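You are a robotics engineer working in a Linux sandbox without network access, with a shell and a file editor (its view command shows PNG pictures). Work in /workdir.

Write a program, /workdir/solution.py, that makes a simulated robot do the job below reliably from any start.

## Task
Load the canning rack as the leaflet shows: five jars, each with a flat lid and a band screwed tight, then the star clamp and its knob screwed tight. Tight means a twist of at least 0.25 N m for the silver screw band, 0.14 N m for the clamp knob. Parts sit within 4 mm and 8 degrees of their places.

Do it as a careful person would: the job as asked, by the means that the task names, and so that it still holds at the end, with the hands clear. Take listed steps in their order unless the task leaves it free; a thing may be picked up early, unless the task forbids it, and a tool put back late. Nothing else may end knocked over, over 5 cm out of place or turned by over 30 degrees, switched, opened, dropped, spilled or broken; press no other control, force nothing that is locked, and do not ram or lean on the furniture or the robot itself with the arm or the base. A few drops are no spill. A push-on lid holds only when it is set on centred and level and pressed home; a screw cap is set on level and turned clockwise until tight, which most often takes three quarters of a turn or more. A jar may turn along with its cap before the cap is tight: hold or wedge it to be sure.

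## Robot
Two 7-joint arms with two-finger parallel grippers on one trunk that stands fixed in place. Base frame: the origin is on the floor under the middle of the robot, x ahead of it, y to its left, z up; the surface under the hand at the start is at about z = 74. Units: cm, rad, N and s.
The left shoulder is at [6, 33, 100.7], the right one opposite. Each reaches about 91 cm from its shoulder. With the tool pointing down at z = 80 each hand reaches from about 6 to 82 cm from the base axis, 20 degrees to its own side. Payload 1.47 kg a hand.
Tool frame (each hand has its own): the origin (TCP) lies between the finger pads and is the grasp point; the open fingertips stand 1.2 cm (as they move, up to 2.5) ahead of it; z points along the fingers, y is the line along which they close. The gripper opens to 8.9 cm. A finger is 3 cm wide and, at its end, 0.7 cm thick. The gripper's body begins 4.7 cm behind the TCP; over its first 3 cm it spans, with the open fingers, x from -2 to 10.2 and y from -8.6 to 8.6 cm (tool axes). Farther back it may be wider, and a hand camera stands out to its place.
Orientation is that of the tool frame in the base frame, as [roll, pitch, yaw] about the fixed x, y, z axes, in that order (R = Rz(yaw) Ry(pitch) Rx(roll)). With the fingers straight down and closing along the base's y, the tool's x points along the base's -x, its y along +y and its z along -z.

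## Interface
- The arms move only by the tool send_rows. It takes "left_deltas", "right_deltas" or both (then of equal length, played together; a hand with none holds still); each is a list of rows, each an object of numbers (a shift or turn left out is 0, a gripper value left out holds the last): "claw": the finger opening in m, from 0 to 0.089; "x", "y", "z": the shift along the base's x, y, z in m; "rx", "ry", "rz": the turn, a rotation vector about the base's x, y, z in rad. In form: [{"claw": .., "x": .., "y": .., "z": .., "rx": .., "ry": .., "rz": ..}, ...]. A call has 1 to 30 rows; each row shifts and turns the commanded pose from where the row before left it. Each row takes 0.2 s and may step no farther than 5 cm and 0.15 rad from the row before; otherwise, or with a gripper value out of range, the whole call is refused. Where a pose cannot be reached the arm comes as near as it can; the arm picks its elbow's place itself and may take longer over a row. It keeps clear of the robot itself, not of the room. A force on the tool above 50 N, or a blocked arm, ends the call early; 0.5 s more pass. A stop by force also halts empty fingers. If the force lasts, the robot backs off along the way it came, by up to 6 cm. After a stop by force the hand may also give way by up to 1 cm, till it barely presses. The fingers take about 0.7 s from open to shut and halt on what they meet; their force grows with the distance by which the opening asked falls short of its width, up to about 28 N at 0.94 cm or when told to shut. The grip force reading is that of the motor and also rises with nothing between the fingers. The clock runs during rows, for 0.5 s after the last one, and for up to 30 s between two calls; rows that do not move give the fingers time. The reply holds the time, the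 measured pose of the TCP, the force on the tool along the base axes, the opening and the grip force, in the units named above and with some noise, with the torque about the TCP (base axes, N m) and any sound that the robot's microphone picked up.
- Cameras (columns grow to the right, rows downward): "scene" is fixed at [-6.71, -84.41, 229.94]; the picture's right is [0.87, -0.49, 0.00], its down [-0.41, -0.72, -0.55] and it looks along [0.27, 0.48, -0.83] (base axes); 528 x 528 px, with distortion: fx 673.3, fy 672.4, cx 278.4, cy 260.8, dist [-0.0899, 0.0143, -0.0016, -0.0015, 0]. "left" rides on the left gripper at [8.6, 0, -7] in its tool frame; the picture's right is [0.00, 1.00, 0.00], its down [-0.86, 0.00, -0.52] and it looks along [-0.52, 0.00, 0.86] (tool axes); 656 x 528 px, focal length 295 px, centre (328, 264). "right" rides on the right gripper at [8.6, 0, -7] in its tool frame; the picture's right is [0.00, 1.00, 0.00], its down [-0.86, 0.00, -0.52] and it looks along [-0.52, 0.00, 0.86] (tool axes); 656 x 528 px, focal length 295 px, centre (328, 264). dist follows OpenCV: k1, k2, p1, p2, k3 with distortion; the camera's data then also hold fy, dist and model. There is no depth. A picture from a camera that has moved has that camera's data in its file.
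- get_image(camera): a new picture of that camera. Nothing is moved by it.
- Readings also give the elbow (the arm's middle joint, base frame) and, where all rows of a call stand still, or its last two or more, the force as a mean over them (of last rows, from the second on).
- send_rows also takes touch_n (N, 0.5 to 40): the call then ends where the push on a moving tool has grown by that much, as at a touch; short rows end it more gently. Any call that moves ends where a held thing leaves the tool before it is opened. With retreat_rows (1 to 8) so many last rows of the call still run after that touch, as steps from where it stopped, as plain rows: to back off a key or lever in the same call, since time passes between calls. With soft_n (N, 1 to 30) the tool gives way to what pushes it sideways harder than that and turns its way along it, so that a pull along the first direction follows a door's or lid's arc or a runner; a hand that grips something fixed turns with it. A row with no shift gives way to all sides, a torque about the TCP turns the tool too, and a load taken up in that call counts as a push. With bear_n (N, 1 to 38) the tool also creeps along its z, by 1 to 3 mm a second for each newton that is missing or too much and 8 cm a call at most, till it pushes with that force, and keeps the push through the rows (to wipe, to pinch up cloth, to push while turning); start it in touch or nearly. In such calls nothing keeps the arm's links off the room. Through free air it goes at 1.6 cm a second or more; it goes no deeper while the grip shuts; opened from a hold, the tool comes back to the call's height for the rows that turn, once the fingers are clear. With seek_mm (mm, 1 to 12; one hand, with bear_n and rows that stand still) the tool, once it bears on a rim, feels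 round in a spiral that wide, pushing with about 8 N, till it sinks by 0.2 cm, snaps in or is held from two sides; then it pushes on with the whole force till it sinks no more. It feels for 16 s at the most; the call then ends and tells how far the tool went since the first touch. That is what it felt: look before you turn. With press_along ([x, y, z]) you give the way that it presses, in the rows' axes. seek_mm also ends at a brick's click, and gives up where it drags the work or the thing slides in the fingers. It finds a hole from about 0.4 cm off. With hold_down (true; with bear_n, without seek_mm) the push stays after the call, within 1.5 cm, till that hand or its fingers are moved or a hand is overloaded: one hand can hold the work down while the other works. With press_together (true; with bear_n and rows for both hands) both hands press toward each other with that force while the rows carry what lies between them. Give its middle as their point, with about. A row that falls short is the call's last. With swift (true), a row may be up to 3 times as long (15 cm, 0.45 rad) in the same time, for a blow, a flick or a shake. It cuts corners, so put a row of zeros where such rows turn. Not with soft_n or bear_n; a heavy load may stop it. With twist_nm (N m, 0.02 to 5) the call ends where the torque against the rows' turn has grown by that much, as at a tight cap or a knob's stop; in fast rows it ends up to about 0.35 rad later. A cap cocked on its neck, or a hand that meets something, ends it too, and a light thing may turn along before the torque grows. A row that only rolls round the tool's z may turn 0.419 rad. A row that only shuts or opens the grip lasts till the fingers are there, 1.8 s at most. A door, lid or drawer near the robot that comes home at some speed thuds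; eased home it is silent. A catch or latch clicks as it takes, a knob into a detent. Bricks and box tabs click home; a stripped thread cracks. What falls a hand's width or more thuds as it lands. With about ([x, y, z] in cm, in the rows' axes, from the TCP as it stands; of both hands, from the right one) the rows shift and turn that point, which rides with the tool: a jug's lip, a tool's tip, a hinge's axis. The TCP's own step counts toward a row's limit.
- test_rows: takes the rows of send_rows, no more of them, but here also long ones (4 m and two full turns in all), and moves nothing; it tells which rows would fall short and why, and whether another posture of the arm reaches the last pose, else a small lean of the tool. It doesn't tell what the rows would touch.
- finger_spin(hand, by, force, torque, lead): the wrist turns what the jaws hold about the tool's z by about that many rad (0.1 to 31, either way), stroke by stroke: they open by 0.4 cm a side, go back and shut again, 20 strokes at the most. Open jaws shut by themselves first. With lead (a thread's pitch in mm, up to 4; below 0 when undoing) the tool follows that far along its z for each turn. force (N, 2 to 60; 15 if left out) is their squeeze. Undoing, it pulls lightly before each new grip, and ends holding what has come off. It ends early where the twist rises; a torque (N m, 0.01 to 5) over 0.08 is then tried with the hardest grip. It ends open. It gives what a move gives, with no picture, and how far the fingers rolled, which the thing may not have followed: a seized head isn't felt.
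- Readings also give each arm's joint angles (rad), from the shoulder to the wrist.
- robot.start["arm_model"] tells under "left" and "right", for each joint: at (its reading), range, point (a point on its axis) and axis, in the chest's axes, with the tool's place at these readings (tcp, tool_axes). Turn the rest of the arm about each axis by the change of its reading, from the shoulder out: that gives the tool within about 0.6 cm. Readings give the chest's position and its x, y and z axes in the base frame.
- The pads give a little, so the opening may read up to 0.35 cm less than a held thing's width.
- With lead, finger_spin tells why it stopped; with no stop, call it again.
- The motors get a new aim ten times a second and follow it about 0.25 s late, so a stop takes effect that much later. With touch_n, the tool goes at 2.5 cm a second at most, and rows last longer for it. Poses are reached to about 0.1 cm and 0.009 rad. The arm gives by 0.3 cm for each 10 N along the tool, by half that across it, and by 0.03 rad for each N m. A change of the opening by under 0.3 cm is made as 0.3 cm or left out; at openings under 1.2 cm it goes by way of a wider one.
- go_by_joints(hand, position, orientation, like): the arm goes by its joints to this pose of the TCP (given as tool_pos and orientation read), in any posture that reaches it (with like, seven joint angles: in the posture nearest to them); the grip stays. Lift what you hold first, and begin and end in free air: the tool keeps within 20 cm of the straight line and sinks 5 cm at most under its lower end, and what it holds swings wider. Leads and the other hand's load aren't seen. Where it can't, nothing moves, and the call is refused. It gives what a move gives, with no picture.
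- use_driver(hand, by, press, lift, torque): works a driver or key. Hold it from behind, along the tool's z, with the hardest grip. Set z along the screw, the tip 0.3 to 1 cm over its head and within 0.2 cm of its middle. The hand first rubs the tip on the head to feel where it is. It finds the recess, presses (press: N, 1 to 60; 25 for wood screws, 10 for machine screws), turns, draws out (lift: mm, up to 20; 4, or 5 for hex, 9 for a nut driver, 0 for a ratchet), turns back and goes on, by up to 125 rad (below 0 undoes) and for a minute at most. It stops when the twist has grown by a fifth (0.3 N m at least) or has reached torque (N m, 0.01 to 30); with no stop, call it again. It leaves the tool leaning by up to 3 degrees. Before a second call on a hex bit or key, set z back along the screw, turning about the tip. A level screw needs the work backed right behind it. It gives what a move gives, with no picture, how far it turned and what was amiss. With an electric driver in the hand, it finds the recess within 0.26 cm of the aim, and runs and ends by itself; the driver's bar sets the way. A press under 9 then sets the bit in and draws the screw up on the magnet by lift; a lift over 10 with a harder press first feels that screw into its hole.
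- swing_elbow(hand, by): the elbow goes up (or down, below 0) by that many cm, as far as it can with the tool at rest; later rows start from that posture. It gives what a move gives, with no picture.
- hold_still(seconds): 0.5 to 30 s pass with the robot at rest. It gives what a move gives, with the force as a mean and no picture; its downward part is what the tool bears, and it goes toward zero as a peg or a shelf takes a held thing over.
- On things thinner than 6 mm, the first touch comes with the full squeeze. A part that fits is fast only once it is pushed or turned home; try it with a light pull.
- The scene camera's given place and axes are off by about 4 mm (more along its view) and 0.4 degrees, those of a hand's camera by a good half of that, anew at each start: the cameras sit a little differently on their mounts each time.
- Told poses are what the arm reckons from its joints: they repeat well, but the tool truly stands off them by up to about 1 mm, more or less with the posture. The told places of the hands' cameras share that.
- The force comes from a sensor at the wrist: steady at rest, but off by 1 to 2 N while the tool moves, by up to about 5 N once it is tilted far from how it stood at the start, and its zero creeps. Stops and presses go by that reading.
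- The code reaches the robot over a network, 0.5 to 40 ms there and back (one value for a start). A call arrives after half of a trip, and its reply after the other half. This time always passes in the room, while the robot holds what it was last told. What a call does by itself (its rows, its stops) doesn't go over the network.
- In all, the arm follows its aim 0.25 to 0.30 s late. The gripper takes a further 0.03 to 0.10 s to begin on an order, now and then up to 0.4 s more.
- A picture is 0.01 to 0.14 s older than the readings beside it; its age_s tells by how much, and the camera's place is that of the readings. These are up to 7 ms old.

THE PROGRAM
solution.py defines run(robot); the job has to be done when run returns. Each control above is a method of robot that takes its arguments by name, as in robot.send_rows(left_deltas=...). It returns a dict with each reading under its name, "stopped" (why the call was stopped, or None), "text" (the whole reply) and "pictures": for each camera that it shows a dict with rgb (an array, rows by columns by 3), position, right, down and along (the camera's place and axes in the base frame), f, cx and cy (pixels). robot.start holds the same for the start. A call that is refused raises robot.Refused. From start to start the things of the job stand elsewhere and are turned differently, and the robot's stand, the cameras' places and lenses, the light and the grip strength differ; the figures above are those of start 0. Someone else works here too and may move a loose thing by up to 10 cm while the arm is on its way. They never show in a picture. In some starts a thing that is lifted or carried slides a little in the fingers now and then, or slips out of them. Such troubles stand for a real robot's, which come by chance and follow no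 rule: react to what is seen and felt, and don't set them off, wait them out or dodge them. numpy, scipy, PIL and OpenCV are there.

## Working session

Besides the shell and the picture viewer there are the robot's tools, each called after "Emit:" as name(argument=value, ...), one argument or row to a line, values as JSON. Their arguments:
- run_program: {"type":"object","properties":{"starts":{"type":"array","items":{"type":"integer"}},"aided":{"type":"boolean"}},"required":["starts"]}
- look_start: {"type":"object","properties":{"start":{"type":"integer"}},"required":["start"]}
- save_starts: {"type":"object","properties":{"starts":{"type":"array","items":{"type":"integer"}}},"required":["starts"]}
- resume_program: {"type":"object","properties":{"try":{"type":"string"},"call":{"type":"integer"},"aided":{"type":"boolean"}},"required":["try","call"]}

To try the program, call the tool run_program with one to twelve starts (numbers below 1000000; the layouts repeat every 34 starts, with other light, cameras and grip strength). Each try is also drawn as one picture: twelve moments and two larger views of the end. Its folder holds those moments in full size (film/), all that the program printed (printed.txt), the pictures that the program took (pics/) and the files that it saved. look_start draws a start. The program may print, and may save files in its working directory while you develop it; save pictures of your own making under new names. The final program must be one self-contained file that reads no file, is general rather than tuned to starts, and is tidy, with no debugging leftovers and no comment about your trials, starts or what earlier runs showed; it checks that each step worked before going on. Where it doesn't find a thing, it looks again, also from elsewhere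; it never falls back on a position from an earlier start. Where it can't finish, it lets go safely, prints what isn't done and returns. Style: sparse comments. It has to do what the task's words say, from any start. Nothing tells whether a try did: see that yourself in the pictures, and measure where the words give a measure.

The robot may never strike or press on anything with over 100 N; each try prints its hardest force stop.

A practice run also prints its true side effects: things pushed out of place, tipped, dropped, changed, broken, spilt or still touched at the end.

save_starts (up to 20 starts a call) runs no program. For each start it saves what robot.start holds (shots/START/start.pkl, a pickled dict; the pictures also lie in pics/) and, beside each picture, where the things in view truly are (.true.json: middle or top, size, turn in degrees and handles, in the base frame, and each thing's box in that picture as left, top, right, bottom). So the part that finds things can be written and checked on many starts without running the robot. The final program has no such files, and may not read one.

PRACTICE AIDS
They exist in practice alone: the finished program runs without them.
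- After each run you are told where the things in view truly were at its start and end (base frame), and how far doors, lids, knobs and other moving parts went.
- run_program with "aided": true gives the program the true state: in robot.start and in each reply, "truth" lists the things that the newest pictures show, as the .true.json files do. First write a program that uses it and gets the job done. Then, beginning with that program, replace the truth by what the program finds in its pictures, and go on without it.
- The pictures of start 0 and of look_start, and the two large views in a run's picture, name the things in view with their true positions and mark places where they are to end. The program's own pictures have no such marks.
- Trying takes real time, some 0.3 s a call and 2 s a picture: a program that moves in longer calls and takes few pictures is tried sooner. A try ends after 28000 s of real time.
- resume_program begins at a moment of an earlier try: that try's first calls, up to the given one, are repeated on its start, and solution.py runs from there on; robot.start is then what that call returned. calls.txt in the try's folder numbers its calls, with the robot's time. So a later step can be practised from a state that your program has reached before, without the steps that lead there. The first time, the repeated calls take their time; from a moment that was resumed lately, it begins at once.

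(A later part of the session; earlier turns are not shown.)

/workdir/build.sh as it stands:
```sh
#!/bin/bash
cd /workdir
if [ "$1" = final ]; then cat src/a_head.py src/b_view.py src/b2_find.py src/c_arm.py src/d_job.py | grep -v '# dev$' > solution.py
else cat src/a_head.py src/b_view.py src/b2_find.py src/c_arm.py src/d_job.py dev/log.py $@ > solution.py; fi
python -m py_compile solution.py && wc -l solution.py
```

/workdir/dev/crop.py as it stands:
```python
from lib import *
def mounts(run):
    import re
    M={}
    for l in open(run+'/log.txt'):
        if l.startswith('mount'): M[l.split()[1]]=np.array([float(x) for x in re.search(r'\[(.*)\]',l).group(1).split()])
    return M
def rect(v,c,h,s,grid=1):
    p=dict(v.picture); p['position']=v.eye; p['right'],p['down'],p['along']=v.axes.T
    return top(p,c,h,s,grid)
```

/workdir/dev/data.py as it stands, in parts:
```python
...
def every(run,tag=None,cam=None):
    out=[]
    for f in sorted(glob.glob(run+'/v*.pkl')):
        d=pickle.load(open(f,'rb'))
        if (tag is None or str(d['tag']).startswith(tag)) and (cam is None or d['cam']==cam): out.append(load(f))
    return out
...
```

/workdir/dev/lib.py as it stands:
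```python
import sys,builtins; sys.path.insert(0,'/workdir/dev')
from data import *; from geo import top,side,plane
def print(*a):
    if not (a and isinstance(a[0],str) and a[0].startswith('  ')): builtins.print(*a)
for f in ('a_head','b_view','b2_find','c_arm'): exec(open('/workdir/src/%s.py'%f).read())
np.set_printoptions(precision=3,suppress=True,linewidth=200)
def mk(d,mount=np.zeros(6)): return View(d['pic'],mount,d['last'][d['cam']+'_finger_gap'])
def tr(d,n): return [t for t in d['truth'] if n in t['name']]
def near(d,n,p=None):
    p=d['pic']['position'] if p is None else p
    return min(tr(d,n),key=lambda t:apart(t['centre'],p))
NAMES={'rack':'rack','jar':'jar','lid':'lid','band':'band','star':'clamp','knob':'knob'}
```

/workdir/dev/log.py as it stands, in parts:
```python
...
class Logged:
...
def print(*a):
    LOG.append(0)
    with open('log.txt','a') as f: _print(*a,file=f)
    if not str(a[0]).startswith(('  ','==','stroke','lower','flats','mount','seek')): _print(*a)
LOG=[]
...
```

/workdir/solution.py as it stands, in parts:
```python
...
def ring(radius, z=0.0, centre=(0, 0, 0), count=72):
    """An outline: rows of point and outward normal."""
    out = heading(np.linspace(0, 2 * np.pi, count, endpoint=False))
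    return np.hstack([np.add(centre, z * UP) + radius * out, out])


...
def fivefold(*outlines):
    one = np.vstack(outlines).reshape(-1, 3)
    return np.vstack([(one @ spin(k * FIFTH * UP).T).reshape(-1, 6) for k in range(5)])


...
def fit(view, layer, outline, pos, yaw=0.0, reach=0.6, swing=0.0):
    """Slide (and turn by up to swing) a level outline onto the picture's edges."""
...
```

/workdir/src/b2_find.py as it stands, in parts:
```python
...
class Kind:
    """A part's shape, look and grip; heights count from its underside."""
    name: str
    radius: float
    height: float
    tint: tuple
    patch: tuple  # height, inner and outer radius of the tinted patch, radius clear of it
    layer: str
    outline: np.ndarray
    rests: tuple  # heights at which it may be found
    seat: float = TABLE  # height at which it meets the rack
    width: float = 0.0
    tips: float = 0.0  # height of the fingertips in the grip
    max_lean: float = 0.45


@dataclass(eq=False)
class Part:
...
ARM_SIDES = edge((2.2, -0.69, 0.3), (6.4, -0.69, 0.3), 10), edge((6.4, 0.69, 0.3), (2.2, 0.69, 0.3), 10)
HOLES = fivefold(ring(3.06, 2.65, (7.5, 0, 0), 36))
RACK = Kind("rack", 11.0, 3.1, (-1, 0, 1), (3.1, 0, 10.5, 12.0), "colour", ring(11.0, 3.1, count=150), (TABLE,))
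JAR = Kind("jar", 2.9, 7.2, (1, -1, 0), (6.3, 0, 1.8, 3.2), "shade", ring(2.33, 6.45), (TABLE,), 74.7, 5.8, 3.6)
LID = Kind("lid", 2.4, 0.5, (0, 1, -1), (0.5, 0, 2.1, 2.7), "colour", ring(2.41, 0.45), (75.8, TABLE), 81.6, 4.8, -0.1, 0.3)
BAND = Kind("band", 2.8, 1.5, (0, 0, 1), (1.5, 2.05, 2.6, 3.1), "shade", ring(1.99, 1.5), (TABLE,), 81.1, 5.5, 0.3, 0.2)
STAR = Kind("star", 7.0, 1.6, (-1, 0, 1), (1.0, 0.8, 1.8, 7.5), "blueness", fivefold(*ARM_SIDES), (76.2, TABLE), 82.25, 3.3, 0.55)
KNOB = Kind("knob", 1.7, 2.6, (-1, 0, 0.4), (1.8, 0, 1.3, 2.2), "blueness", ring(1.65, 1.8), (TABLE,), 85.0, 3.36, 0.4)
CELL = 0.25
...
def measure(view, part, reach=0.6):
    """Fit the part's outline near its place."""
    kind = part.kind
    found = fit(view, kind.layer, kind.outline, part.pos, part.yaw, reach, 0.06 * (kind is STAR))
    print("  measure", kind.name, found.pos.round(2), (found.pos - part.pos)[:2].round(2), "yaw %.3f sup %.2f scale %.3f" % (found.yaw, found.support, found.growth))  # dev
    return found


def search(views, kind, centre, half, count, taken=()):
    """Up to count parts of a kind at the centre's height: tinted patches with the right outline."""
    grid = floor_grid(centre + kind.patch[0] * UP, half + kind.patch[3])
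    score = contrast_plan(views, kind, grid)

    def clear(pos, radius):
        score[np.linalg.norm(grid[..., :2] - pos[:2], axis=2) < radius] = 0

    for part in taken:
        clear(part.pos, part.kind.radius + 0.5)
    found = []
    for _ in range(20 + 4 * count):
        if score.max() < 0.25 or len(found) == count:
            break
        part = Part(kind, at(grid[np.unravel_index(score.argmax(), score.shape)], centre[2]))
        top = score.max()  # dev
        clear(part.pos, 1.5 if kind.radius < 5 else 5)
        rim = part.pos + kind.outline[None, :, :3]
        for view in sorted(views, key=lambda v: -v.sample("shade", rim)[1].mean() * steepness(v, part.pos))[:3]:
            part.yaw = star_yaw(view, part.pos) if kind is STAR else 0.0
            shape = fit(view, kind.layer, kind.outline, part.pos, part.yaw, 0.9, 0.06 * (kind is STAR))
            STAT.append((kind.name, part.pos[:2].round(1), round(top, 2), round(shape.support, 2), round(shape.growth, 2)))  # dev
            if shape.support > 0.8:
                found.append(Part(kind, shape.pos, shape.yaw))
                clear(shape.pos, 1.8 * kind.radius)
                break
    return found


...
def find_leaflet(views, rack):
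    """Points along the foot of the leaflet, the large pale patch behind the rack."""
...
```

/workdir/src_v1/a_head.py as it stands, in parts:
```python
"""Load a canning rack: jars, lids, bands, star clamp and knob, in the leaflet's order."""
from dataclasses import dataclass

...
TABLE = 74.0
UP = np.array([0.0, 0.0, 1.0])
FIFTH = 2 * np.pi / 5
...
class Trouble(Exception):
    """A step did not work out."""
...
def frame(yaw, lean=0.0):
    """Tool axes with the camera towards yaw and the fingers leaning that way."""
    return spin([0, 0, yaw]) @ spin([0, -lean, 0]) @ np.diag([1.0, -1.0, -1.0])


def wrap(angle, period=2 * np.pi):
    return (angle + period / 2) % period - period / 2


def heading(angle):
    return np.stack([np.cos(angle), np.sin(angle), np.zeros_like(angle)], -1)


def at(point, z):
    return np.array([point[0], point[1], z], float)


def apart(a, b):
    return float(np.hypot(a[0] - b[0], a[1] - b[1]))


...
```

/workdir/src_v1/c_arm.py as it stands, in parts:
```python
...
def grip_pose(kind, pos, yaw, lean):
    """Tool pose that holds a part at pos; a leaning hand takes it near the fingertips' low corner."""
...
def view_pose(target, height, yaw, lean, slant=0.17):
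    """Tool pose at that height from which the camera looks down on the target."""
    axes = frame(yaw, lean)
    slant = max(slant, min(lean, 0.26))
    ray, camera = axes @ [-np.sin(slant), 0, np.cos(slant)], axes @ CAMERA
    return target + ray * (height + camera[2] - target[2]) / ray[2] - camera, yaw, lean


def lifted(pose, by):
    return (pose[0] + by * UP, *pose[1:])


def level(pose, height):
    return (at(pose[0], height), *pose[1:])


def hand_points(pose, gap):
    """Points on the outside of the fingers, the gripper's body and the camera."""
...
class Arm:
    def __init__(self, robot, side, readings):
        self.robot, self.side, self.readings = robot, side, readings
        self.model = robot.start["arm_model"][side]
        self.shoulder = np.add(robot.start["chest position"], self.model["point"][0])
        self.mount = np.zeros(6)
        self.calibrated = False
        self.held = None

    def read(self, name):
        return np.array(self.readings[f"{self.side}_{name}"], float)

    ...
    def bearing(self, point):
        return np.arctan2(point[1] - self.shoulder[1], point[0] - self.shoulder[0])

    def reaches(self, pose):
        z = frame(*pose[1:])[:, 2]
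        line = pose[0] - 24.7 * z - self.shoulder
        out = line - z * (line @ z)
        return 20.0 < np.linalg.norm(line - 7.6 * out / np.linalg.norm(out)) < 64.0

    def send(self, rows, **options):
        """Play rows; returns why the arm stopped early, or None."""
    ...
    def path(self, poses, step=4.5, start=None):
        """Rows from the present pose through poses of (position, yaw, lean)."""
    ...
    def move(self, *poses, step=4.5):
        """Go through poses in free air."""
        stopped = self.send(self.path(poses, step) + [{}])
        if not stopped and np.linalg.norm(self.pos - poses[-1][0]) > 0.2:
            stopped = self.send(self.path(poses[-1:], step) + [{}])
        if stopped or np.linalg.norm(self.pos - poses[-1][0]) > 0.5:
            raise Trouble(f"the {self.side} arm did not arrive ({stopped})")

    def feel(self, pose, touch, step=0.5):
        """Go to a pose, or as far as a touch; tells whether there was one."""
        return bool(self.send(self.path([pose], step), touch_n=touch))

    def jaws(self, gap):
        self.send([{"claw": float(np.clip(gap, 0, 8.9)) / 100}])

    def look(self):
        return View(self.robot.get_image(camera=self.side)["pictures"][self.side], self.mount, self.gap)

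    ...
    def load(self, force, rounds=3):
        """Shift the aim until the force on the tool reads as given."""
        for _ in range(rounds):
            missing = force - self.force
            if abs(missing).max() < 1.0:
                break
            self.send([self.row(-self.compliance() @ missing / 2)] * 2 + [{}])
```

```bash
cd /workdir; python - <<'EOF'
s=open('src/b2_find.py').read()
s=s.replace('''    max_lean: float = 0.45
''','''    max_lean: float = 0.45
    pitch: float = 0.0
    turns: float = 0.0  # angle from the thread's start to its stop
''')
s=s.replace('(TABLE,), 81.1, 5.5, 0.3, 0.2)','(TABLE,),\n            81.1, 5.5, 0.3, 0.2, 0.38, 6.4)')
s=s.replace('(TABLE,), 85.0, 3.36, 0.4)','(TABLE,),\n            85.05, 3.36, 0.4, 0.45, 0.2, 38.0)')
s=s.replace('HOLES = fivefold(ring(3.06, 2.65, (7.5, 0, 0), 36))','HOLE = ring(3.06, 2.65)')
s=s.replace("if shape.support > 0.8:","if shape.support > (0.45 if kind is RACK else 0.8):")
open('src/b2_find.py','w').write(s)
s=open('src/a_head.py').read()
s=s.replace("from dataclasses","from collections import Counter\nfrom dataclasses")
open('src/a_head.py','w').write(s)
s=open('src/c_arm.py').read()
s=s.replace('''    def look(self):''','''    def grips(self, kind):
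        return abs(self.gap - kind.width) < 0.35 and self.read("finger_force") > 5

    def look(self):''')
s=s.replace("        self.held = None\n","        self.held = None\n        self.offset, self.twist = np.zeros(3), 0.0  # how the held part lies in the hand\n")
open('src/c_arm.py','w').write(s)
EOF
cat > src/d_job.py <<'EOF'


CLEAR = 87.5  # height above everything on the table
PARKS = {"left": (35.0, 52.0, 103.0), "right": (35.0, -50.0, 103.0)}
SURVEYS = (
    {"left": ((37, 52), (63, 52), (63, 16), (37, 14)), "right": ((37, -26), (63, -26))},
    {"left": ((49, 66), (68, 36), (48, 33)), "right": ((49, -4), (66, -8), (50, -43))},
)
COUNTS = ((STAR, 1), (BAND, 5), (LID, 5), (JAR, 5), (KNOB, 1))
POST = 5  # stations 0 to 4 are the holes
LEANS = np.arange(0, 0.76, 0.05)
FLAT = np.pi / 7  # angle between the band's flats
TWISTS = {BAND: (0.32, 0.28), KNOB: (0.2, 0.16)}  # aimed at, and least accepted


class Job:
    def __init__(self, robot):
        self.robot = robot
        readings = dict(robot.start)
        self.arms = [Arm(robot, side, readings) for side in ("left", "right")]
        self.rack = None
        self.rack_known = False
        self.leaflet = np.zeros((0, 3))
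        self.table = None
        self.stands = []
        self.loose = []
        self.stacks = [[] for _ in range(6)]
        self.turned = Counter()
        self.tight = set()
        self.order = list(range(5))

    # Room and reach

    def station(self, index, kind=RACK):
        """Where a part of this kind meets the rack."""
        return at(self.rack.pos + 7.5 * (index != POST) * heading(self.rack.yaw + index * FIFTH), kind.seat)

    def clearance(self, points, around):
        """Least room between points and all that does not stand right at around."""
        placed = [Part(kind, self.station(index, kind)) for index, stack in enumerate(self.stacks) for kind in stack]
        posts = [(*p.pos[:2], p.kind.radius, p.pos[2] + p.kind.height) for p in self.loose + placed]
        posts.append((*self.rack.pos[:2], 0.8, 85.2))
        posts = [post for post in posts if apart(post, around) > 1.5]
        posts = np.array(posts + [(*self.rack.pos[:2], RACK.radius, TABLE + RACK.height)])
        beside = np.linalg.norm(points[:, None, :2] - posts[:, :2], axis=2) - posts[:, 2]
        room = np.maximum(beside, points[:, 2:] - posts[:, 3]).min()
        if len(self.leaflet):
            away = points[:, None] - self.leaflet - (points[:, None, 2:] - TABLE) * [0.55, 0, 1]
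            room = min(room, np.maximum(abs(away[..., 1]) - 1, -away[..., 0]).min() - 0.5)
        return room

    def yaws(self, arm, kind, pos, lean):
        """Yaws at which the arm can take or leave a part at pos, best first."""
        rated, top = [], self.cruise(kind, lean)
        for turn in np.arange(-2.0, 2.01, 0.1):
            yaw = arm.bearing(pos) + turn
            pose = grip_pose(kind, pos, yaw, lean)
            if all(map(arm.reaches, (pose, level(pose, top), view_pose(pos, top, yaw, lean)))):
                room = self.clearance(hand_points(pose, kind.width + 1.4), pos)
                if room > 0.3:
                    rated.append((min(room, 1.5) - 0.4 * abs(turn), yaw))
        return [yaw for _, yaw in sorted(rated, reverse=True)]

    def best_yaw(self, arm, kind, pos, lean):
        for yaw in self.yaws(arm, kind, pos, lean):
            return yaw
        raise Trouble(f"there is no room for the hand with the {kind.name}")

    def plan(self, part, goal):
        """The least lean, and the arm, that take the part straight to the goal."""
        for lean in LEANS[LEANS < part.kind.max_lean + 0.01]:
            for arm in self.arms:
                if self.yaws(arm, part.kind, part.pos, lean) and self.yaws(arm, part.kind, goal, lean):
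                    return arm, lean
        return None

    def free_spots(self, part):
        """Places on the table where a part can be set down, roomy and near ones first."""
        others = [(p.pos, p.kind.radius) for p in self.loose + [self.rack] if p is not part]
        others += [(pos, 8.0) for pos in self.stands]
        spots = []
        for x in np.arange(30.0, 86, 2):
            for y in np.arange(-44.0, 66, 2):
                room = min(apart((x, y), pos) - radius for pos, radius in others) - part.kind.radius
                if room > 2.0 and cv2.pointPolygonTest(self.table, (x, y), False) >= 0:
                    spots.append((min(room, 6) - 0.05 * apart((x, y), part.pos), x, y))
        return [np.array([x, y, TABLE]) for _, x, y in sorted(spots, reverse=True)]

    @staticmethod
    def cruise(kind, lean):
        """TCP height at which the hand and a part in it pass over everything."""
        return grip_pose(kind, CLEAR * UP, 0.0, lean)[0][2]

    def travel(self, arm, pose):
        """Rise, cross over and come down to a pose, with the other arm out of the way."""
        for other in self.arms:
            if other is not arm:
                self.park(other)
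        self.cross(arm, pose)

    def cross(self, arm, pose):
        top = self.cruise(arm.held.kind if arm.held else BAND, max(arm.lean, pose[2]))
        arm.move(level(arm.pose, max(top, arm.pos[2])), level(pose, max(top, pose[0][2])), pose)

    def park(self, arm):
        home = np.array(PARKS[arm.side])
        if np.linalg.norm(arm.pos - home) > 1:
            self.cross(arm, (home, arm.bearing(home), 0.0))

    def views(self, arm, target, height, yaw, lean, slant=0.17):
        """Pictures of the target from above, from a new place each time."""
        for turn, rise in ((0, 0), (0.4, 5), (-0.4, 10)):
            for tilt in [lean] if arm.held else lean + LEANS[:6]:
                pose = view_pose(target, height + rise, yaw + turn, tilt, slant)
                if arm.reaches(pose):
                    self.travel(arm, pose)
                    yield arm.look()
                    break

    # Finding things

    def survey(self):
        """Look the table over and list the rack and all parts that are not on it yet."""
        self.robot.tag = "survey"  # dev
        views, middle = [], np.array([58.0, 12.0, TABLE])
        for stops in SURVEYS:
            for arm in self.arms:
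                for x, y in stops[arm.side]:
                    self.travel(arm, (np.array([x, y, 104.0]), 0.0, 0.1 + x / 190))
                    views.append(arm.look())
            if not self.rack_known:
                self.rack = next(iter(search(views, RACK, middle, 45, 1)), None)
            if self.rack is None:
                continue
            self.leaflet = find_leaflet(views, self.rack)
            self.loose, missing = [], []
            for kind, count in COUNTS:
                count -= sum(stack.count(kind) for stack in self.stacks)
                for rest in kind.rests:
                    found = search(views, kind, at(middle, rest), 58, count, self.loose + [self.rack]) if count else []
                    self.loose += found
                    count -= len(found)
                missing += [kind.name] * count
            print("  loose", [(p.kind.name, *p.pos.round(1).tolist()) for p in self.loose])  # dev
            if not missing:
                return
        if self.rack is None:
            raise Trouble("the rack was not found")
        print("Not in sight:", ", ".join(missing))

    def calibrate(self, arm):
        """Work out how the camera sits on the hand, from views of a band."""
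        self.robot.tag = "cal"  # dev
        bands = [part for part in self.loose if part.kind is BAND]
        for band in sorted(bands, key=lambda part: abs(apart(part.pos, arm.shoulder) - 48)):
            views, edges, top = [], [], band.pos + BAND.height * UP
            for height, turn, slant in ((90, -1.5, 0.17), (99, -1.5, 0.17), (90, -1.3, 0.6),
                                        (90, 1.3, 0.6), (99, 1.5, 0.17), (90, 1.5, 0.17)):
                pose = view_pose(top, height, arm.bearing(top) + turn, 0.0, slant)
                if arm.reaches(pose) and self.clearance(hand_points(pose, 8.9), top) > 1:
                    self.travel(arm, pose)
                    view = arm.look()
                    found = measure(view, band, 0.9)
                    if found.support > 0.7:
                        views.append(view)
                        edges.append(found.edges)
            if len(views) >= 5:
                mount, error = calibrate(views, edges, top, 1.99)
                print("mount", arm.side, mount.round(4), error)  # dev
                if error < 0.05:
                    arm.mount, arm.calibrated = mount, True
                    return
        raise Trouble(f"the {arm.side} camera could not be calibrated")

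    def rack_yaw(self, view):
        """The rack's turn, from its empty holes and the tops of what stands in the others."""
        rings = []
        for index, stack in enumerate(self.stacks[:POST]):
            outline = (stack[-1].outline if stack else HOLE)[::2].copy()
            outline[:, :3] += 7.5 * heading(index * FIFTH) + (stack[-1].seat - TABLE if stack else 0) * UP
            rings.append(outline)
        alike = all(stack == self.stacks[0] for stack in self.stacks[:POST])
        turns = (np.arange(-3, 4) if alike else np.arange(-17, 18)) * FIFTH / 7
        fits = [fit(view, "colour", np.vstack(rings), self.rack.pos, self.rack.yaw + turn, 0.1, 0.1) for turn in turns]
        best = max(fits, key=lambda found: found.support)
        print("  holes", (best.pos - self.rack.pos).round(2), "yaw %.3f sup %.2f" % (best.yaw, best.support))  # dev
        return best.yaw if best.support > 0.35 else None

    def find_rack(self, arm, lean, index=POST):
        """Measure the rack from above, following it if it has been moved; returns the picture."""
        for _ in range(3):
            near = [self.rack.pos + share * (self.station(index) - self.rack.pos) + RACK.height * UP for share in (0, 0.5, 1)]
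            target = next((p for p in near if arm.reaches(view_pose(p, 94.0, arm.bearing(p), lean, 0.26))), near[-1])
            for view in self.views(arm, target, 94.0, arm.bearing(target), lean, 0.26):
                rim = measure(view, self.rack, 1.0)
                if rim.support > 0.4:
                    self.rack_known &= apart(rim.pos, self.rack.pos) < 0.2
                    self.rack.pos = rim.pos
                    yaw = self.rack.yaw if self.rack_known else self.rack_yaw(view)
                    if yaw is not None:
                        self.rack.yaw, self.rack_known = yaw, True
                        return view
                    continue
                found = search([view], RACK, self.rack.pos, 13, 1)
                if found:
                    self.rack.pos, self.rack_known = found[0].pos, False
                    break
            else:
                break
        raise Trouble("the rack could not be measured")

    def inspect(self, arm, part, yaw, lean):
        """Measure a loose part from above, following it if it has been moved."""
        kind = part.kind
        self.robot.tag = "inspect " + kind.name  # dev
        others = [p for p in self.loose + [self.rack] if p is not part]
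        target = part.pos + kind.height * UP
        for view in self.views(arm, target, self.cruise(BAND, lean), yaw, lean, 0.3 if kind is STAR else 0.17):
            rays = [(rest - part.pos[2]) / (view.eye[2] - target[2]) * (view.eye - target) for rest in kind.rests]
            fits = [measure(view, Part(kind, part.pos + ray, part.yaw), 1.0) for ray in rays]
            found = max(fits, key=lambda f: f.support - abs(f.growth))
            if found.support > 0.75:
                part.pos, part.yaw = found.pos, found.yaw
                return
            for rest in kind.rests:
                for moved in search([view], kind, at(part.pos, rest), 13, 1, others):
                    part.pos, part.yaw = moved.pos, moved.yaw
                    raise Trouble(f"the {kind.name} has been moved")
        self.loose.remove(part)
        raise Trouble(f"the {kind.name} is gone from its place")

    def behold(self, arm, kind, pos, yaw=0.0):
        """Measure a part that should lie on the rack at pos; None if it is not seen there."""
        self.robot.tag = "confirm " + kind.name  # dev
        height = self.cruise(arm.held.kind if arm.held else BAND, arm.lean) + 1
        facing = arm.bearing(pos) + np.clip(arm.yaw - arm.bearing(pos), -1.0, 1.0)
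        for view in self.views(arm, pos + kind.height * UP, height + 3 * (kind is STAR), facing, max(arm.lean, 0)):
            self.note_hold(arm, view)  # dev
            found = measure(view, Part(kind, pos, yaw))
            if found.support > (0.4 if kind is JAR else 0.55):
                return found
        return None

    # Handling

    def pick(self, arm, part, lean):
        kind = part.kind
        yaw = self.best_yaw(arm, kind, part.pos, lean)
        arm.jaws(kind.width + 1.4)
        self.inspect(arm, part, yaw, lean)
        pose = grip_pose(kind, part.pos, yaw, lean)
        self.robot.tag = "hover " + kind.name  # dev
        self.travel(arm, lifted(pose, kind.height - kind.tips + 1.0))
        found = measure(arm.look(), part)
        if found.support < 0.35 or apart(found.pos, part.pos) > 0.45:
            raise Trouble(f"the {kind.name} is no longer under the hand")
        if arm.feel(pose, 4.0) and arm.pos[2] - pose[0][2] > 0.3:
            raise Trouble(f"the fingers met something above the {kind.name}")
        arm.jaws(0)
        if not arm.grips(kind):
            raise Trouble(f"the {kind.name} was not gripped")
        arm.held, arm.offset, arm.twist = part, arm.axes.T @ (part.pos - arm.pos), part.yaw - arm.yaw
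        self.robot.tag = "gripped " + kind.name; self.note_hold(arm, arm.look())  # dev
        self.loose.remove(part)
        arm.move(lifted(arm.pose, 2.0), step=0.7)

    def note_hold(self, arm, view):  # dev
        if arm.held:  # dev
            p = Part(arm.held.kind, arm.pos + arm.axes @ arm.offset, arm.yaw + arm.twist)  # dev
            f = fit(view, p.kind.layer, p.kind.outline, p.pos, p.yaw, 0.6, 0.06 * (p.kind is STAR))  # dev
            print("  inhand", p.kind.name, (frame(arm.yaw).T @ (f.pos - p.pos))[:2].round(2), "sup %.2f g %.2f" % (f.support, f.growth), "offset", arm.offset.round(2), "twist %.3f" % arm.twist)  # dev

    def lower(self, arm, pos, yaw, lean, start, touch, slack=np.inf):
        """Set the held part down at pos; returns how far above that it came to rest."""
        pose = pos - frame(yaw, lean) @ arm.offset, yaw, lean
        self.travel(arm, lifted(pose, start))
        self.robot.tag = "above " + arm.held.kind.name; self.note_hold(arm, arm.look())  # dev
        free = arm.force
        arm.feel(lifted(pose, -0.5), touch, 0.15)
        if arm.pos[2] - pose[0][2] > slack and arm.grips(arm.held.kind):
            print("seek", (arm.pos - pose[0]).round(2))  # dev
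            arm.send([{}] * 3, bear_n=5, seek_mm=3, press_along=[0, 0, -1])
            arm.load(free)
            arm.feel(level(arm.pose, pose[0][2] - 0.5), touch, 0.15)
        print("lower", arm.held.kind.name, (arm.pos - pose[0]).round(2), arm.force)  # dev
        if not arm.grips(arm.held.kind):
            raise Trouble(f"the {arm.held.kind.name} slipped out of the hand")
        return arm.pos[2] - pose[0][2]

    def release(self, arm, kind):
        arm.held = None
        arm.jaws(kind.width + 1.0)
        arm.move(lifted(arm.pose, kind.height), step=1.5)

    def set_down(self, arm, pos, lean):
        """Leave the held part on the table."""
        part = arm.held
        self.lower(arm, pos, self.best_yaw(arm, part.kind, pos, lean), lean, 1.8, 4.0)
        part.pos, part.yaw = pos, arm.yaw + arm.twist
        self.loose.append(part)
        self.release(arm, part.kind)

    def hand_over(self, part, goal):
        """Move a part to a free spot on the table from where it can be taken to the goal."""
        kind, spots = part.kind, self.free_spots(part)
        for lean in LEANS:
            for arm in self.arms:
                if self.yaws(arm, kind, part.pos, lean):
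                    for pos in spots:
                        if self.yaws(arm, kind, pos, lean) and self.plan(Part(kind, pos), goal):
                            self.pick(arm, part, lean)
                            return self.set_down(arm, pos, lean)
        raise Trouble(f"the {kind.name} is out of reach")

    def fetch(self, kind, index):
        """Pick up a part for a station; returns the arm that holds it and its lean."""
        if not any(part.kind is kind for part in self.loose):
            self.survey()
        goal = self.station(index, kind)
        parts = sorted((p for p in self.loose if p.kind is kind), key=lambda p: apart(p.pos, goal))
        if not parts:
            raise Trouble(f"no {kind.name} is in sight")
        plans = [(plan, part) for part in parts for plan in [self.plan(part, goal)] if plan]
        if not plans:
            self.hand_over(parts[0], goal)
            return self.fetch(kind, index)
        (arm, lean), part = min(plans, key=lambda item: item[0][1])
        self.pick(arm, part, lean)
        self.robot.tag = "aim " + kind.name  # dev
        view = self.find_rack(arm, lean, index)
        self.note_hold(arm, view)  # dev
        return arm, lean

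    # Screwing

    def sweep(self, arm, part, lean):
        """The range of yaw over which the hand can turn a part."""
        middle, most = arm.bearing(part.pos), 0.1
        while most < 1.75 and all(arm.reaches(grip_pose(part.kind, part.pos, middle + side * (most + 0.1), lean))
                                  for side in (-1, 1)):
            most += 0.1
        return middle - most, middle + most

    def grip_for(self, part):
        """The arm and the lean that give the longest strokes on a part."""
        options = [(arm, lean) for lean in LEANS[:7] for arm in self.arms if self.yaws(arm, part.kind, part.pos, lean)]
        if not options:
            raise Trouble(f"the {part.kind.name} is out of reach")
        return max(options, key=lambda option: np.ptp(self.sweep(option[0], part, option[1])) - 4 * option[1])

    @staticmethod
    def arc(part, start, end, lean, pitch=0.0):
        turns = np.linspace(0, end - start, int(abs(end - start) / 0.125) + 2)
        return [grip_pose(part.kind, part.pos + turn / (2 * np.pi) * pitch * UP, start + turn, lean) for turn in turns]

    def regrip(self, arm, part, yaw, lean):
        """Open, turn to yaw round the part and close again; returns the free force and torque."""
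        arm.held = None
        arm.jaws(part.kind.width + 0.9)
        arm.move(*self.arc(part, arm.yaw, yaw, lean))
        zero = arm.force, arm.torque
        arm.jaws(0)
        if not arm.grips(part.kind):
            raise Trouble(f"the {part.kind.name} is not between the fingers")
        return zero

    def stroke(self, arm, part, index, start, end, lean, free, push, limit):
        """Turn the gripped part along its thread; tells whether it met a stop."""
        kind = part.kind
        arm.load(free + push * UP, 1)
        poses = self.arc(part, start, end, lean, kind.pitch)
        stopped = arm.send(arm.path(poses[1:], start=poses[0]), twist_nm=limit)
        self.turned[index] += start - arm.yaw
        print("stroke", arm.pos, round(self.turned[index], 2), arm.force, arm.torque, stopped)  # dev
        arm.load(free, 2)
        part.pos[2] = kind.seat - np.clip(self.turned[index], 0, kind.turns) / (2 * np.pi) * kind.pitch
        return bool(stopped)

    def run_down(self, arm, part, index, lean):
        """Screw a part down to its stop; one that binds early is backed off again."""
        kind = part.kind
        low, high = self.sweep(arm, part, lean)
        while self.turned[index] < kind.turns + 12:
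            free, _ = self.regrip(arm, part, high, lean)
            push = 6 if kind is BAND else 3
            if self.stroke(arm, part, index, high, low, lean, free, push, 0.08):
                if self.turned[index] > 0.75 * kind.turns:
                    return
                free, _ = self.regrip(arm, part, low, lean)
                self.stroke(arm, part, index, low, min(high, low + self.turned[index] + 1), lean, free, 6, 0.5)
                self.turned[index] = max(self.turned[index], 0)
                raise Trouble(f"the {kind.name} binds on its thread")
        self.turned[index] = kind.turns
        raise Trouble(f"the {kind.name} does not run up against a stop")

    def on_flats(self, arm, band, lean):
        """A yaw at which the fingers lie on two of the band's flats, closing along the rack's rim."""
        low, high = self.sweep(arm, band, lean)
        middle, radial = (low + high) / 2, np.arctan2(*(band.pos - self.rack.pos)[1::-1])
        first = np.clip(middle + wrap(radial + np.pi / 2 - middle, np.pi) + 0.15, low + 0.5, high - FLAT)
        wave = 0.0
        for share in (0, 1 / 3, 2 / 3):
            self.regrip(arm, band, first + share * FLAT, lean)
            wave -= (arm.gap - BAND.width) * np.exp(2j * np.pi * share)
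        return first + np.angle(wave) / (2 * np.pi) % 1 * FLAT

    def tighten(self, arm, part, lean):
        """Twist in small steps up to the torque aimed at; a jar is wedged in its hole meanwhile."""
        aim, least = TWISTS[part.kind]
        best = 0.0
        for attempt in range(4):
            yaw = self.on_flats(arm, part, lean) if part.kind is BAND else arm.bearing(part.pos) + 0.4
            free, idle = self.regrip(arm, part, yaw, lean)
            side = frame(yaw)[:, 1]
            side *= np.sign(np.cross(part.pos - self.rack.pos, side)[2] or 1)
            push = (8.5 + attempt) * UP - 10 * side if part.kind is BAND else 0
            for step in range(10 if part.kind is BAND else 20):
                arm.load(free + push, 1 if step else 3)
                poses = self.arc(part, yaw, yaw - 0.04, lean)
                arm.send(arm.path(poses[1:], start=poses[0]))
                yaw -= 0.04
                if not arm.grips(part.kind):
                    raise Trouble(f"the fingers slipped off the {part.kind.name}")
                twist = (arm.torque - idle + np.cross(arm.pos - part.pos, arm.force - free) / 100)[2]
                print("  twist %.2f" % twist, (arm.force - free).round(1), arm.gap, arm.pos[2])  # dev
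                best = max(best, twist)
                if best > aim:
                    break
            arm.load(free)
            if best > (least if attempt else aim):
                return best
        raise Trouble(f"the {part.kind.name} could not be tightened")

    # The steps

    def load_jar(self, index):
        arm, lean = self.fetch(JAR, index)
        goal = self.station(index, JAR)
        if self.lower(arm, goal, self.best_yaw(arm, JAR, goal, lean), lean, 3.6, 7.0, 1.3) > 1.3:
            raise Trouble("the jar did not go into its hole")
        self.stacks[index].append(JAR)
        self.release(arm, JAR)
        print("  behold jar", bool(self.behold(arm, JAR, goal)))  # dev

    def load_lid(self, index):
        arm, lean = self.fetch(LID, index)
        goal = self.station(index, LID)
        if self.lower(arm, goal, self.best_yaw(arm, LID, goal, lean), lean, 1.2, 2.0) > 1.0:
            raise Trouble("the lid met something above the jar")
        self.release(arm, LID)
        found = self.behold(arm, LID, goal)
        if not found:
            raise Trouble("the lid is not on its jar")
        self.stacks[index].append(LID)

    def load_band(self, index):
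        if BAND not in self.stacks[index]:
            arm, lean = self.fetch(BAND, index)
            lid = self.behold(arm, LID, self.station(index, LID))
            if not lid:
                raise Trouble("the lid is not on its jar")
            band = Part(BAND, at(lid.pos, BAND.seat))
            if self.lower(arm, band.pos, self.best_yaw(arm, BAND, band.pos, lean), lean, 1.8, 3.0, 0.35) > 1.2:
                raise Trouble("the band did not go over the lid")
            self.stacks[index].append(BAND)
            self.turned[index] = 0.0
        else:
            arm, band, lean = self.return_to(BAND, index)
        self.screw(arm, band, index, lean)

    def load_star(self, index):
        arm, lean = self.fetch(STAR, index)
        goal = self.station(index, STAR)
        yaw = self.best_yaw(arm, STAR, goal, lean)
        yaw += wrap(self.rack.yaw - arm.twist - yaw, FIFTH)
        if self.lower(arm, goal, yaw, lean, 3.8, 4.0, 0.7) > 0.7:
            raise Trouble("the star did not go down the post")
        self.release(arm, STAR)
        found = self.behold(arm, STAR, goal, self.rack.yaw)
        if not found:
            raise Trouble("the star is not on the post")
        self.stacks[index].append(STAR)

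    def load_knob(self, index):
        if KNOB not in self.stacks[index]:
            arm, lean = self.fetch(KNOB, index)
            knob = Part(KNOB, self.station(index, KNOB))
            low, high = self.sweep(arm, knob, lean)
            self.lower(arm, knob.pos, high, lean, 1.5, 3.0)
            free, self.turned[index] = arm.force, 0.0
            self.stroke(arm, knob, index, high, low, lean, free, 4, 0.08)
            caught = arm.feel(lifted(arm.pose, 0.6), 3.0, 0.1)
            print("  pull", caught, arm.pos, arm.force)  # dev
            arm.load(free)
            self.stacks[index].append(KNOB)
        else:
            arm, knob, lean = self.return_to(KNOB, index)
        self.screw(arm, knob, index, lean)

    def return_to(self, kind, index):
        """Bring open fingers round a band or knob that is already on its thread."""
        sunk = np.clip(self.turned[index], 0, kind.turns) / (2 * np.pi) * kind.pitch
        part = Part(kind, self.station(index, kind) - sunk * UP)
        arm, lean = self.grip_for(part)
        yaw = self.best_yaw(arm, kind, part.pos, lean)
        arm.jaws(kind.width + 1.2)
        self.travel(arm, level(grip_pose(kind, part.pos, yaw, lean), 92.0))
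        found = self.behold(arm, kind, part.pos)
        if not found:
            self.stacks[index].remove(kind)
            raise Trouble(f"the {kind.name} has come off")
        part.pos = found.pos
        pose = grip_pose(kind, part.pos, yaw, lean)
        self.travel(arm, lifted(pose, kind.height + 1))
        if arm.feel(pose, 4.0):
            raise Trouble(f"the fingers met something above the {kind.name}")
        return arm, part, lean

    def screw(self, arm, part, index, lean):
        self.run_down(arm, part, index, lean)
        twist = self.tighten(arm, part, lean)
        self.release(arm, part.kind)
        if not self.behold(arm, part.kind, part.pos):
            raise Trouble(f"the {part.kind.name} is not seen on its seat")
        self.tight.add(index)
        print(f"The {part.kind.name} at station {index + 1} is tight: {twist:.2f} N m")

    def prepare(self, _):
        for arm in self.arms:
            self.park(arm)
        self.survey()
        self.table = cv2.convexHull(np.float32([part.pos[:2] for part in self.loose + [self.rack]]))
        self.stands = [part.pos for part in self.loose if part.kind in (LID, STAR)]
        for arm in self.arms[::-1]:
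            if not arm.calibrated:
                self.calibrate(arm)
        self.robot.tag = "rack"  # dev
        self.find_rack(self.arms[0], 0.0)
        self.order.sort(key=lambda index: -self.station(index)[0])

    def steps_left(self):
        steps = [(self.load_jar, JAR, self.order), (self.load_lid, LID, self.order), (self.load_band, BAND, self.order),
                 (self.load_star, STAR, [POST]), (self.load_knob, KNOB, [POST])]
        return [(step, kind, index) for step, kind, stations in steps for index in stations
                if kind not in self.stacks[index] or (kind.pitch and index not in self.tight)]

    def let_go(self):
        """Empty both hands and bring them clear; a held part goes back on the table."""
        for arm in self.arms:
            arm.send([{}])
            if arm.held and arm.grips(arm.held.kind):
                part, lean = arm.held, max(arm.lean, 0.0)
                spots = (pos for pos in self.free_spots(part) if self.yaws(arm, part.kind, pos, lean))
                self.set_down(arm, next(spots, part.pos), lean)
            elif arm.read("finger_force") > 5:
                arm.jaws(max(arm.gap + 1.0, 4.0))
            arm.held = None
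            arm.move(level(arm.pose, max(arm.pos[2], self.cruise(BAND, arm.lean))), step=2.0)

    def attempt(self, step, *arguments):
        """Run a step; tells whether it went through."""
        try:
            step(*arguments)
            return True
        except (Trouble, self.robot.Refused) as trouble:
            print("Trouble:", trouble)
            return False

    def run(self):
        tries = Counter()
        ready = any(self.attempt(self.prepare, None) for _ in range(3))
        while ready and self.steps_left():
            step, kind, index = self.steps_left()[0]
            tries[kind, index] += 1
            if tries[kind, index] > 6:
                break
            print("==", step.__name__, index)  # dev
            if not self.attempt(step, index):
                ready = any(self.attempt(self.let_go) for _ in range(3))
        for arm in self.arms:
            self.attempt(self.park, arm)
        for _, kind, index in self.steps_left():
            print(f"Not done: the {kind.name} at station {index + 1}")
        if not self.steps_left():
            print("The rack is loaded.")


def run(robot):
    robot = Logged(robot)  # dev
    Job(robot).run()
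EOF
sed -i "s/if not str(a\[0\]).startswith(('  ','==','stroke','lower','flats','mount','seek')): _print(\*a)/if not str(a[0]).startswith(('  ','==','stroke','lower','flats','mount','seek','The band at')): _print(*a)/" dev/log.py; ./build.sh; python -m pyflakes solution.py 2>/dev/null | head; grep -h -A1 "aim jar" runs/021*/log.txt | grep "measure rack" | awk '{print $(NF-2)}' | tr '\n' ' '
```

```text
1096 solution.py
0.79 0.81 0.73 0.70 0.69 0.85 0.85 0.82 0.75 0.73 0.86 0.81 0.78 0.76 0.65 0.84 0.79 0.83 0.72 0.61 
```

```bash
cd /workdir; python - <<'EOF'
s=open('src/d_job.py').read()
def rep(a,b,n=1):
    global s
    assert s.count(a)>=1,a
    s=s.replace(a,b)
rep('''        for turn, rise in ((0, 0), (0.4, 5), (-0.4, 10)):
            for tilt in [lean] if arm.held else lean + LEANS[:6]:
                pose = view_pose(target, height + rise, yaw + turn, tilt, slant)
''','''        for facing, rise in ((yaw, 0), (arm.bearing(target) + 0.4, 4), (arm.bearing(target) - 0.4, 9)):
            for tilt in [lean] if arm.held else lean + LEANS[:6]:
                pose = view_pose(target, height + rise, facing, tilt, slant)
''')
rep('''next(iter(search(views, RACK, middle, 45, 1)), None)''','''next(iter(search(views, RACK, middle, 45, 1)), self.rack)''')
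rep('''    def behold(self, arm, kind, pos, yaw=0.0):''','''    def behold(self, arm, kind, pos, facing, lean):''')
rep('''        height = self.cruise(arm.held.kind if arm.held else BAND, arm.lean) + 1
        facing = arm.bearing(pos) + np.clip(arm.yaw - arm.bearing(pos), -1.0, 1.0)
        for view in self.views(arm, pos + kind.height * UP, height + 3 * (kind is STAR), facing, max(arm.lean, 0)):
''','''        height = self.cruise(BAND, lean) + (4 if kind in (STAR, KNOB) else 0.5)
        for view in self.views(arm, pos + kind.height * UP, height, facing, lean, 0.3 if kind is STAR else 0.17):
''')
rep("measure(view, Part(kind, pos, yaw))","measure(view, Part(kind, pos, self.rack.yaw))")
rep("self.behold(arm, JAR, goal)","self.behold(arm, JAR, goal, arm.yaw, lean)")
rep("self.behold(arm, LID, goal)","self.behold(arm, LID, goal, arm.yaw, lean)")
rep('''            lid = self.behold(arm, LID, self.station(index, LID))
''','''            yaw = self.best_yaw(arm, BAND, self.station(index, BAND), lean)
            lid = self.behold(arm, LID, self.station(index, LID), yaw, lean)
''')
rep("band.pos, self.best_yaw(arm, BAND, band.pos, lean), lean, 1.8","band.pos, yaw, lean, 1.8")
rep("self.behold(arm, STAR, goal, self.rack.yaw)","self.behold(arm, STAR, goal, arm.yaw, lean)")
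rep('''        self.travel(arm, level(grip_pose(kind, part.pos, yaw, lean), 92.0))
        found = self.behold(arm, kind, part.pos)
''','''        found = self.behold(arm, kind, part.pos, yaw, lean)
''')
rep("self.behold(arm, part.kind, part.pos):","self.behold(arm, part.kind, part.pos, arm.yaw, lean):")
rep('''    def grip_for(self, part):''','''    def grip_for(self, part, arms):''')
rep('''        options = [(arm, lean) for lean in LEANS[:7] for arm in self.arms if self.yaws(arm, part.kind, part.pos, lean)]
''','''        options = [(arm, lean) for lean in LEANS[:5] for arm in arms if self.yaws(arm, part.kind, part.pos, lean)]
''')
rep("self.grip_for(part)","self.grip_for(part, self.arms)")
rep('''    def screw(self, arm, part, index, lean):
''','''    def screw(self, arm, part, index):
        _, lean = self.grip_for(part, [arm])
''')
rep("self.screw(arm, band, index, lean)","self.screw(arm, band, index)")
rep("self.screw(arm, knob, index, lean)","self.screw(arm, knob, index)")
rep("arm, band, lean = self.return_to","arm, band = self.return_to")
rep("arm, knob, lean = self.return_to","arm, knob = self.return_to")
rep("        return arm, part, lean\n","        return arm, part\n")
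rep('''        if not any(part.kind is kind for part in self.loose):
            self.survey()
''','''        if self.listed() < self.surveyed or not any(part.kind is kind for part in self.loose):
            self.survey()
''')
rep('''    def survey(self):''','''    def listed(self):
        return len(self.loose) + sum(map(len, self.stacks))

    def survey(self):''')
rep('''            if not missing:
                return
''','''            self.surveyed = self.listed()
            if not missing:
                return
''')
rep("        self.loose = []\n        self.stacks","        self.loose = []\n        self.surveyed = 0\n        self.stacks")
open('src/d_job.py','w').write(s)
EOF
cat > dev/t.py <<'EOF'
from crop import *
for R in ['021_start9','021_start22','023_start22']:
    R='runs/'+R; M=mounts(R); p=None
    for d in every(R):
        if not d['tag'].endswith(' knob') or d['cam']!='left': continue
        v=mk(d,M[d['cam']])
        if d['tag'].startswith('inspect'):
            F=search([v],KNOB,at(v.eye,74),8,1); p=F[0] if F else None
        if p and d['tag'].startswith(('insp','hover','gripped')):
            print(d['tag'],[(f.pos[:2].round(2),round(f.support,2),round(f.growth,2)) for L in ('blueness','colour') for f in [fit(v,L,KNOB.outline,p.pos)]])
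EOF
python dev/t.py
```

```text
inspect knob [(array([78.13, 36.23]), np.float64(1.0), np.float64(0.01)), (array([78.11, 36.24]), np.float64(0.97), np.float64(0.06))]
hover knob [(array([78.07, 36.2 ]), np.float64(0.75), np.float64(0.01)), (array([78.08, 36.2 ]), np.float64(0.69), np.float64(0.05))]
gripped knob [(array([78.01, 36.21]), np.float64(0.31), np.float64(-0.01)), (array([78.1 , 36.21]), np.float64(0.56), np.float64(0.04))]
inspect knob [(array([33.45, 15.95]), np.float64(0.96), np.float64(-0.01)), (array([33.45, 15.98]), np.float64(0.82), np.float64(0.04))]
hover knob [(array([33.34, 15.97]), np.float64(0.67), np.float64(-0.01)), (array([33.38, 15.97]), np.float64(0.86), np.float64(0.04))]
gripped knob [(array([33.28, 15.99]), np.float64(0.32), np.float64(-0.01)), (array([32.79, 15.63]), np.float64(0.24), np.float64(-0.02))]
inspect knob [(array([33.51, 15.96]), np.float64(0.94), np.float64(-0.01)), (array([33.5 , 15.98]), np.float64(0.75), np.float64(0.05))]
hover knob [(array([33.36, 15.96]), np.float64(0.67), np.float64(-0.0)), (array([33.42, 15.99]), np.float64(0.83), np.float64(0.03))]
gripped knob [(array([33.38, 16.03]), np.float64(0.29), np.float64(-0.0)), (array([32.9 , 15.67]), np.float64(0.17), np.float64(-0.02))]
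```

```bash
cd /workdir; sed -i 's/if not self.behold(arm, part.kind, part.pos, arm.yaw, lean):/if not self.behold(arm, part.kind, part.pos, arm.yaw, lean) and part.kind is BAND:/' src/d_job.py; ./build.sh; python - <<'EOF'
# undefined-name check
import ast,builtins,symtable
src=open('solution.py').read()
top=symtable.symtable(src,'s','exec'); G={s.get_name() for s in top.get_symbols() if s.is_assigned() or s.is_imported() or s.is_namespace()}|set(dir(builtins))
def walk(t):
    for s in t.get_symbols():
        if s.is_global() and s.get_name() not in G: print('undefined',s.get_name(),t.get_name())
    for c in t.get_children(): walk(c)
walk(top)
EOF
```

```text
1101 solution.py
```

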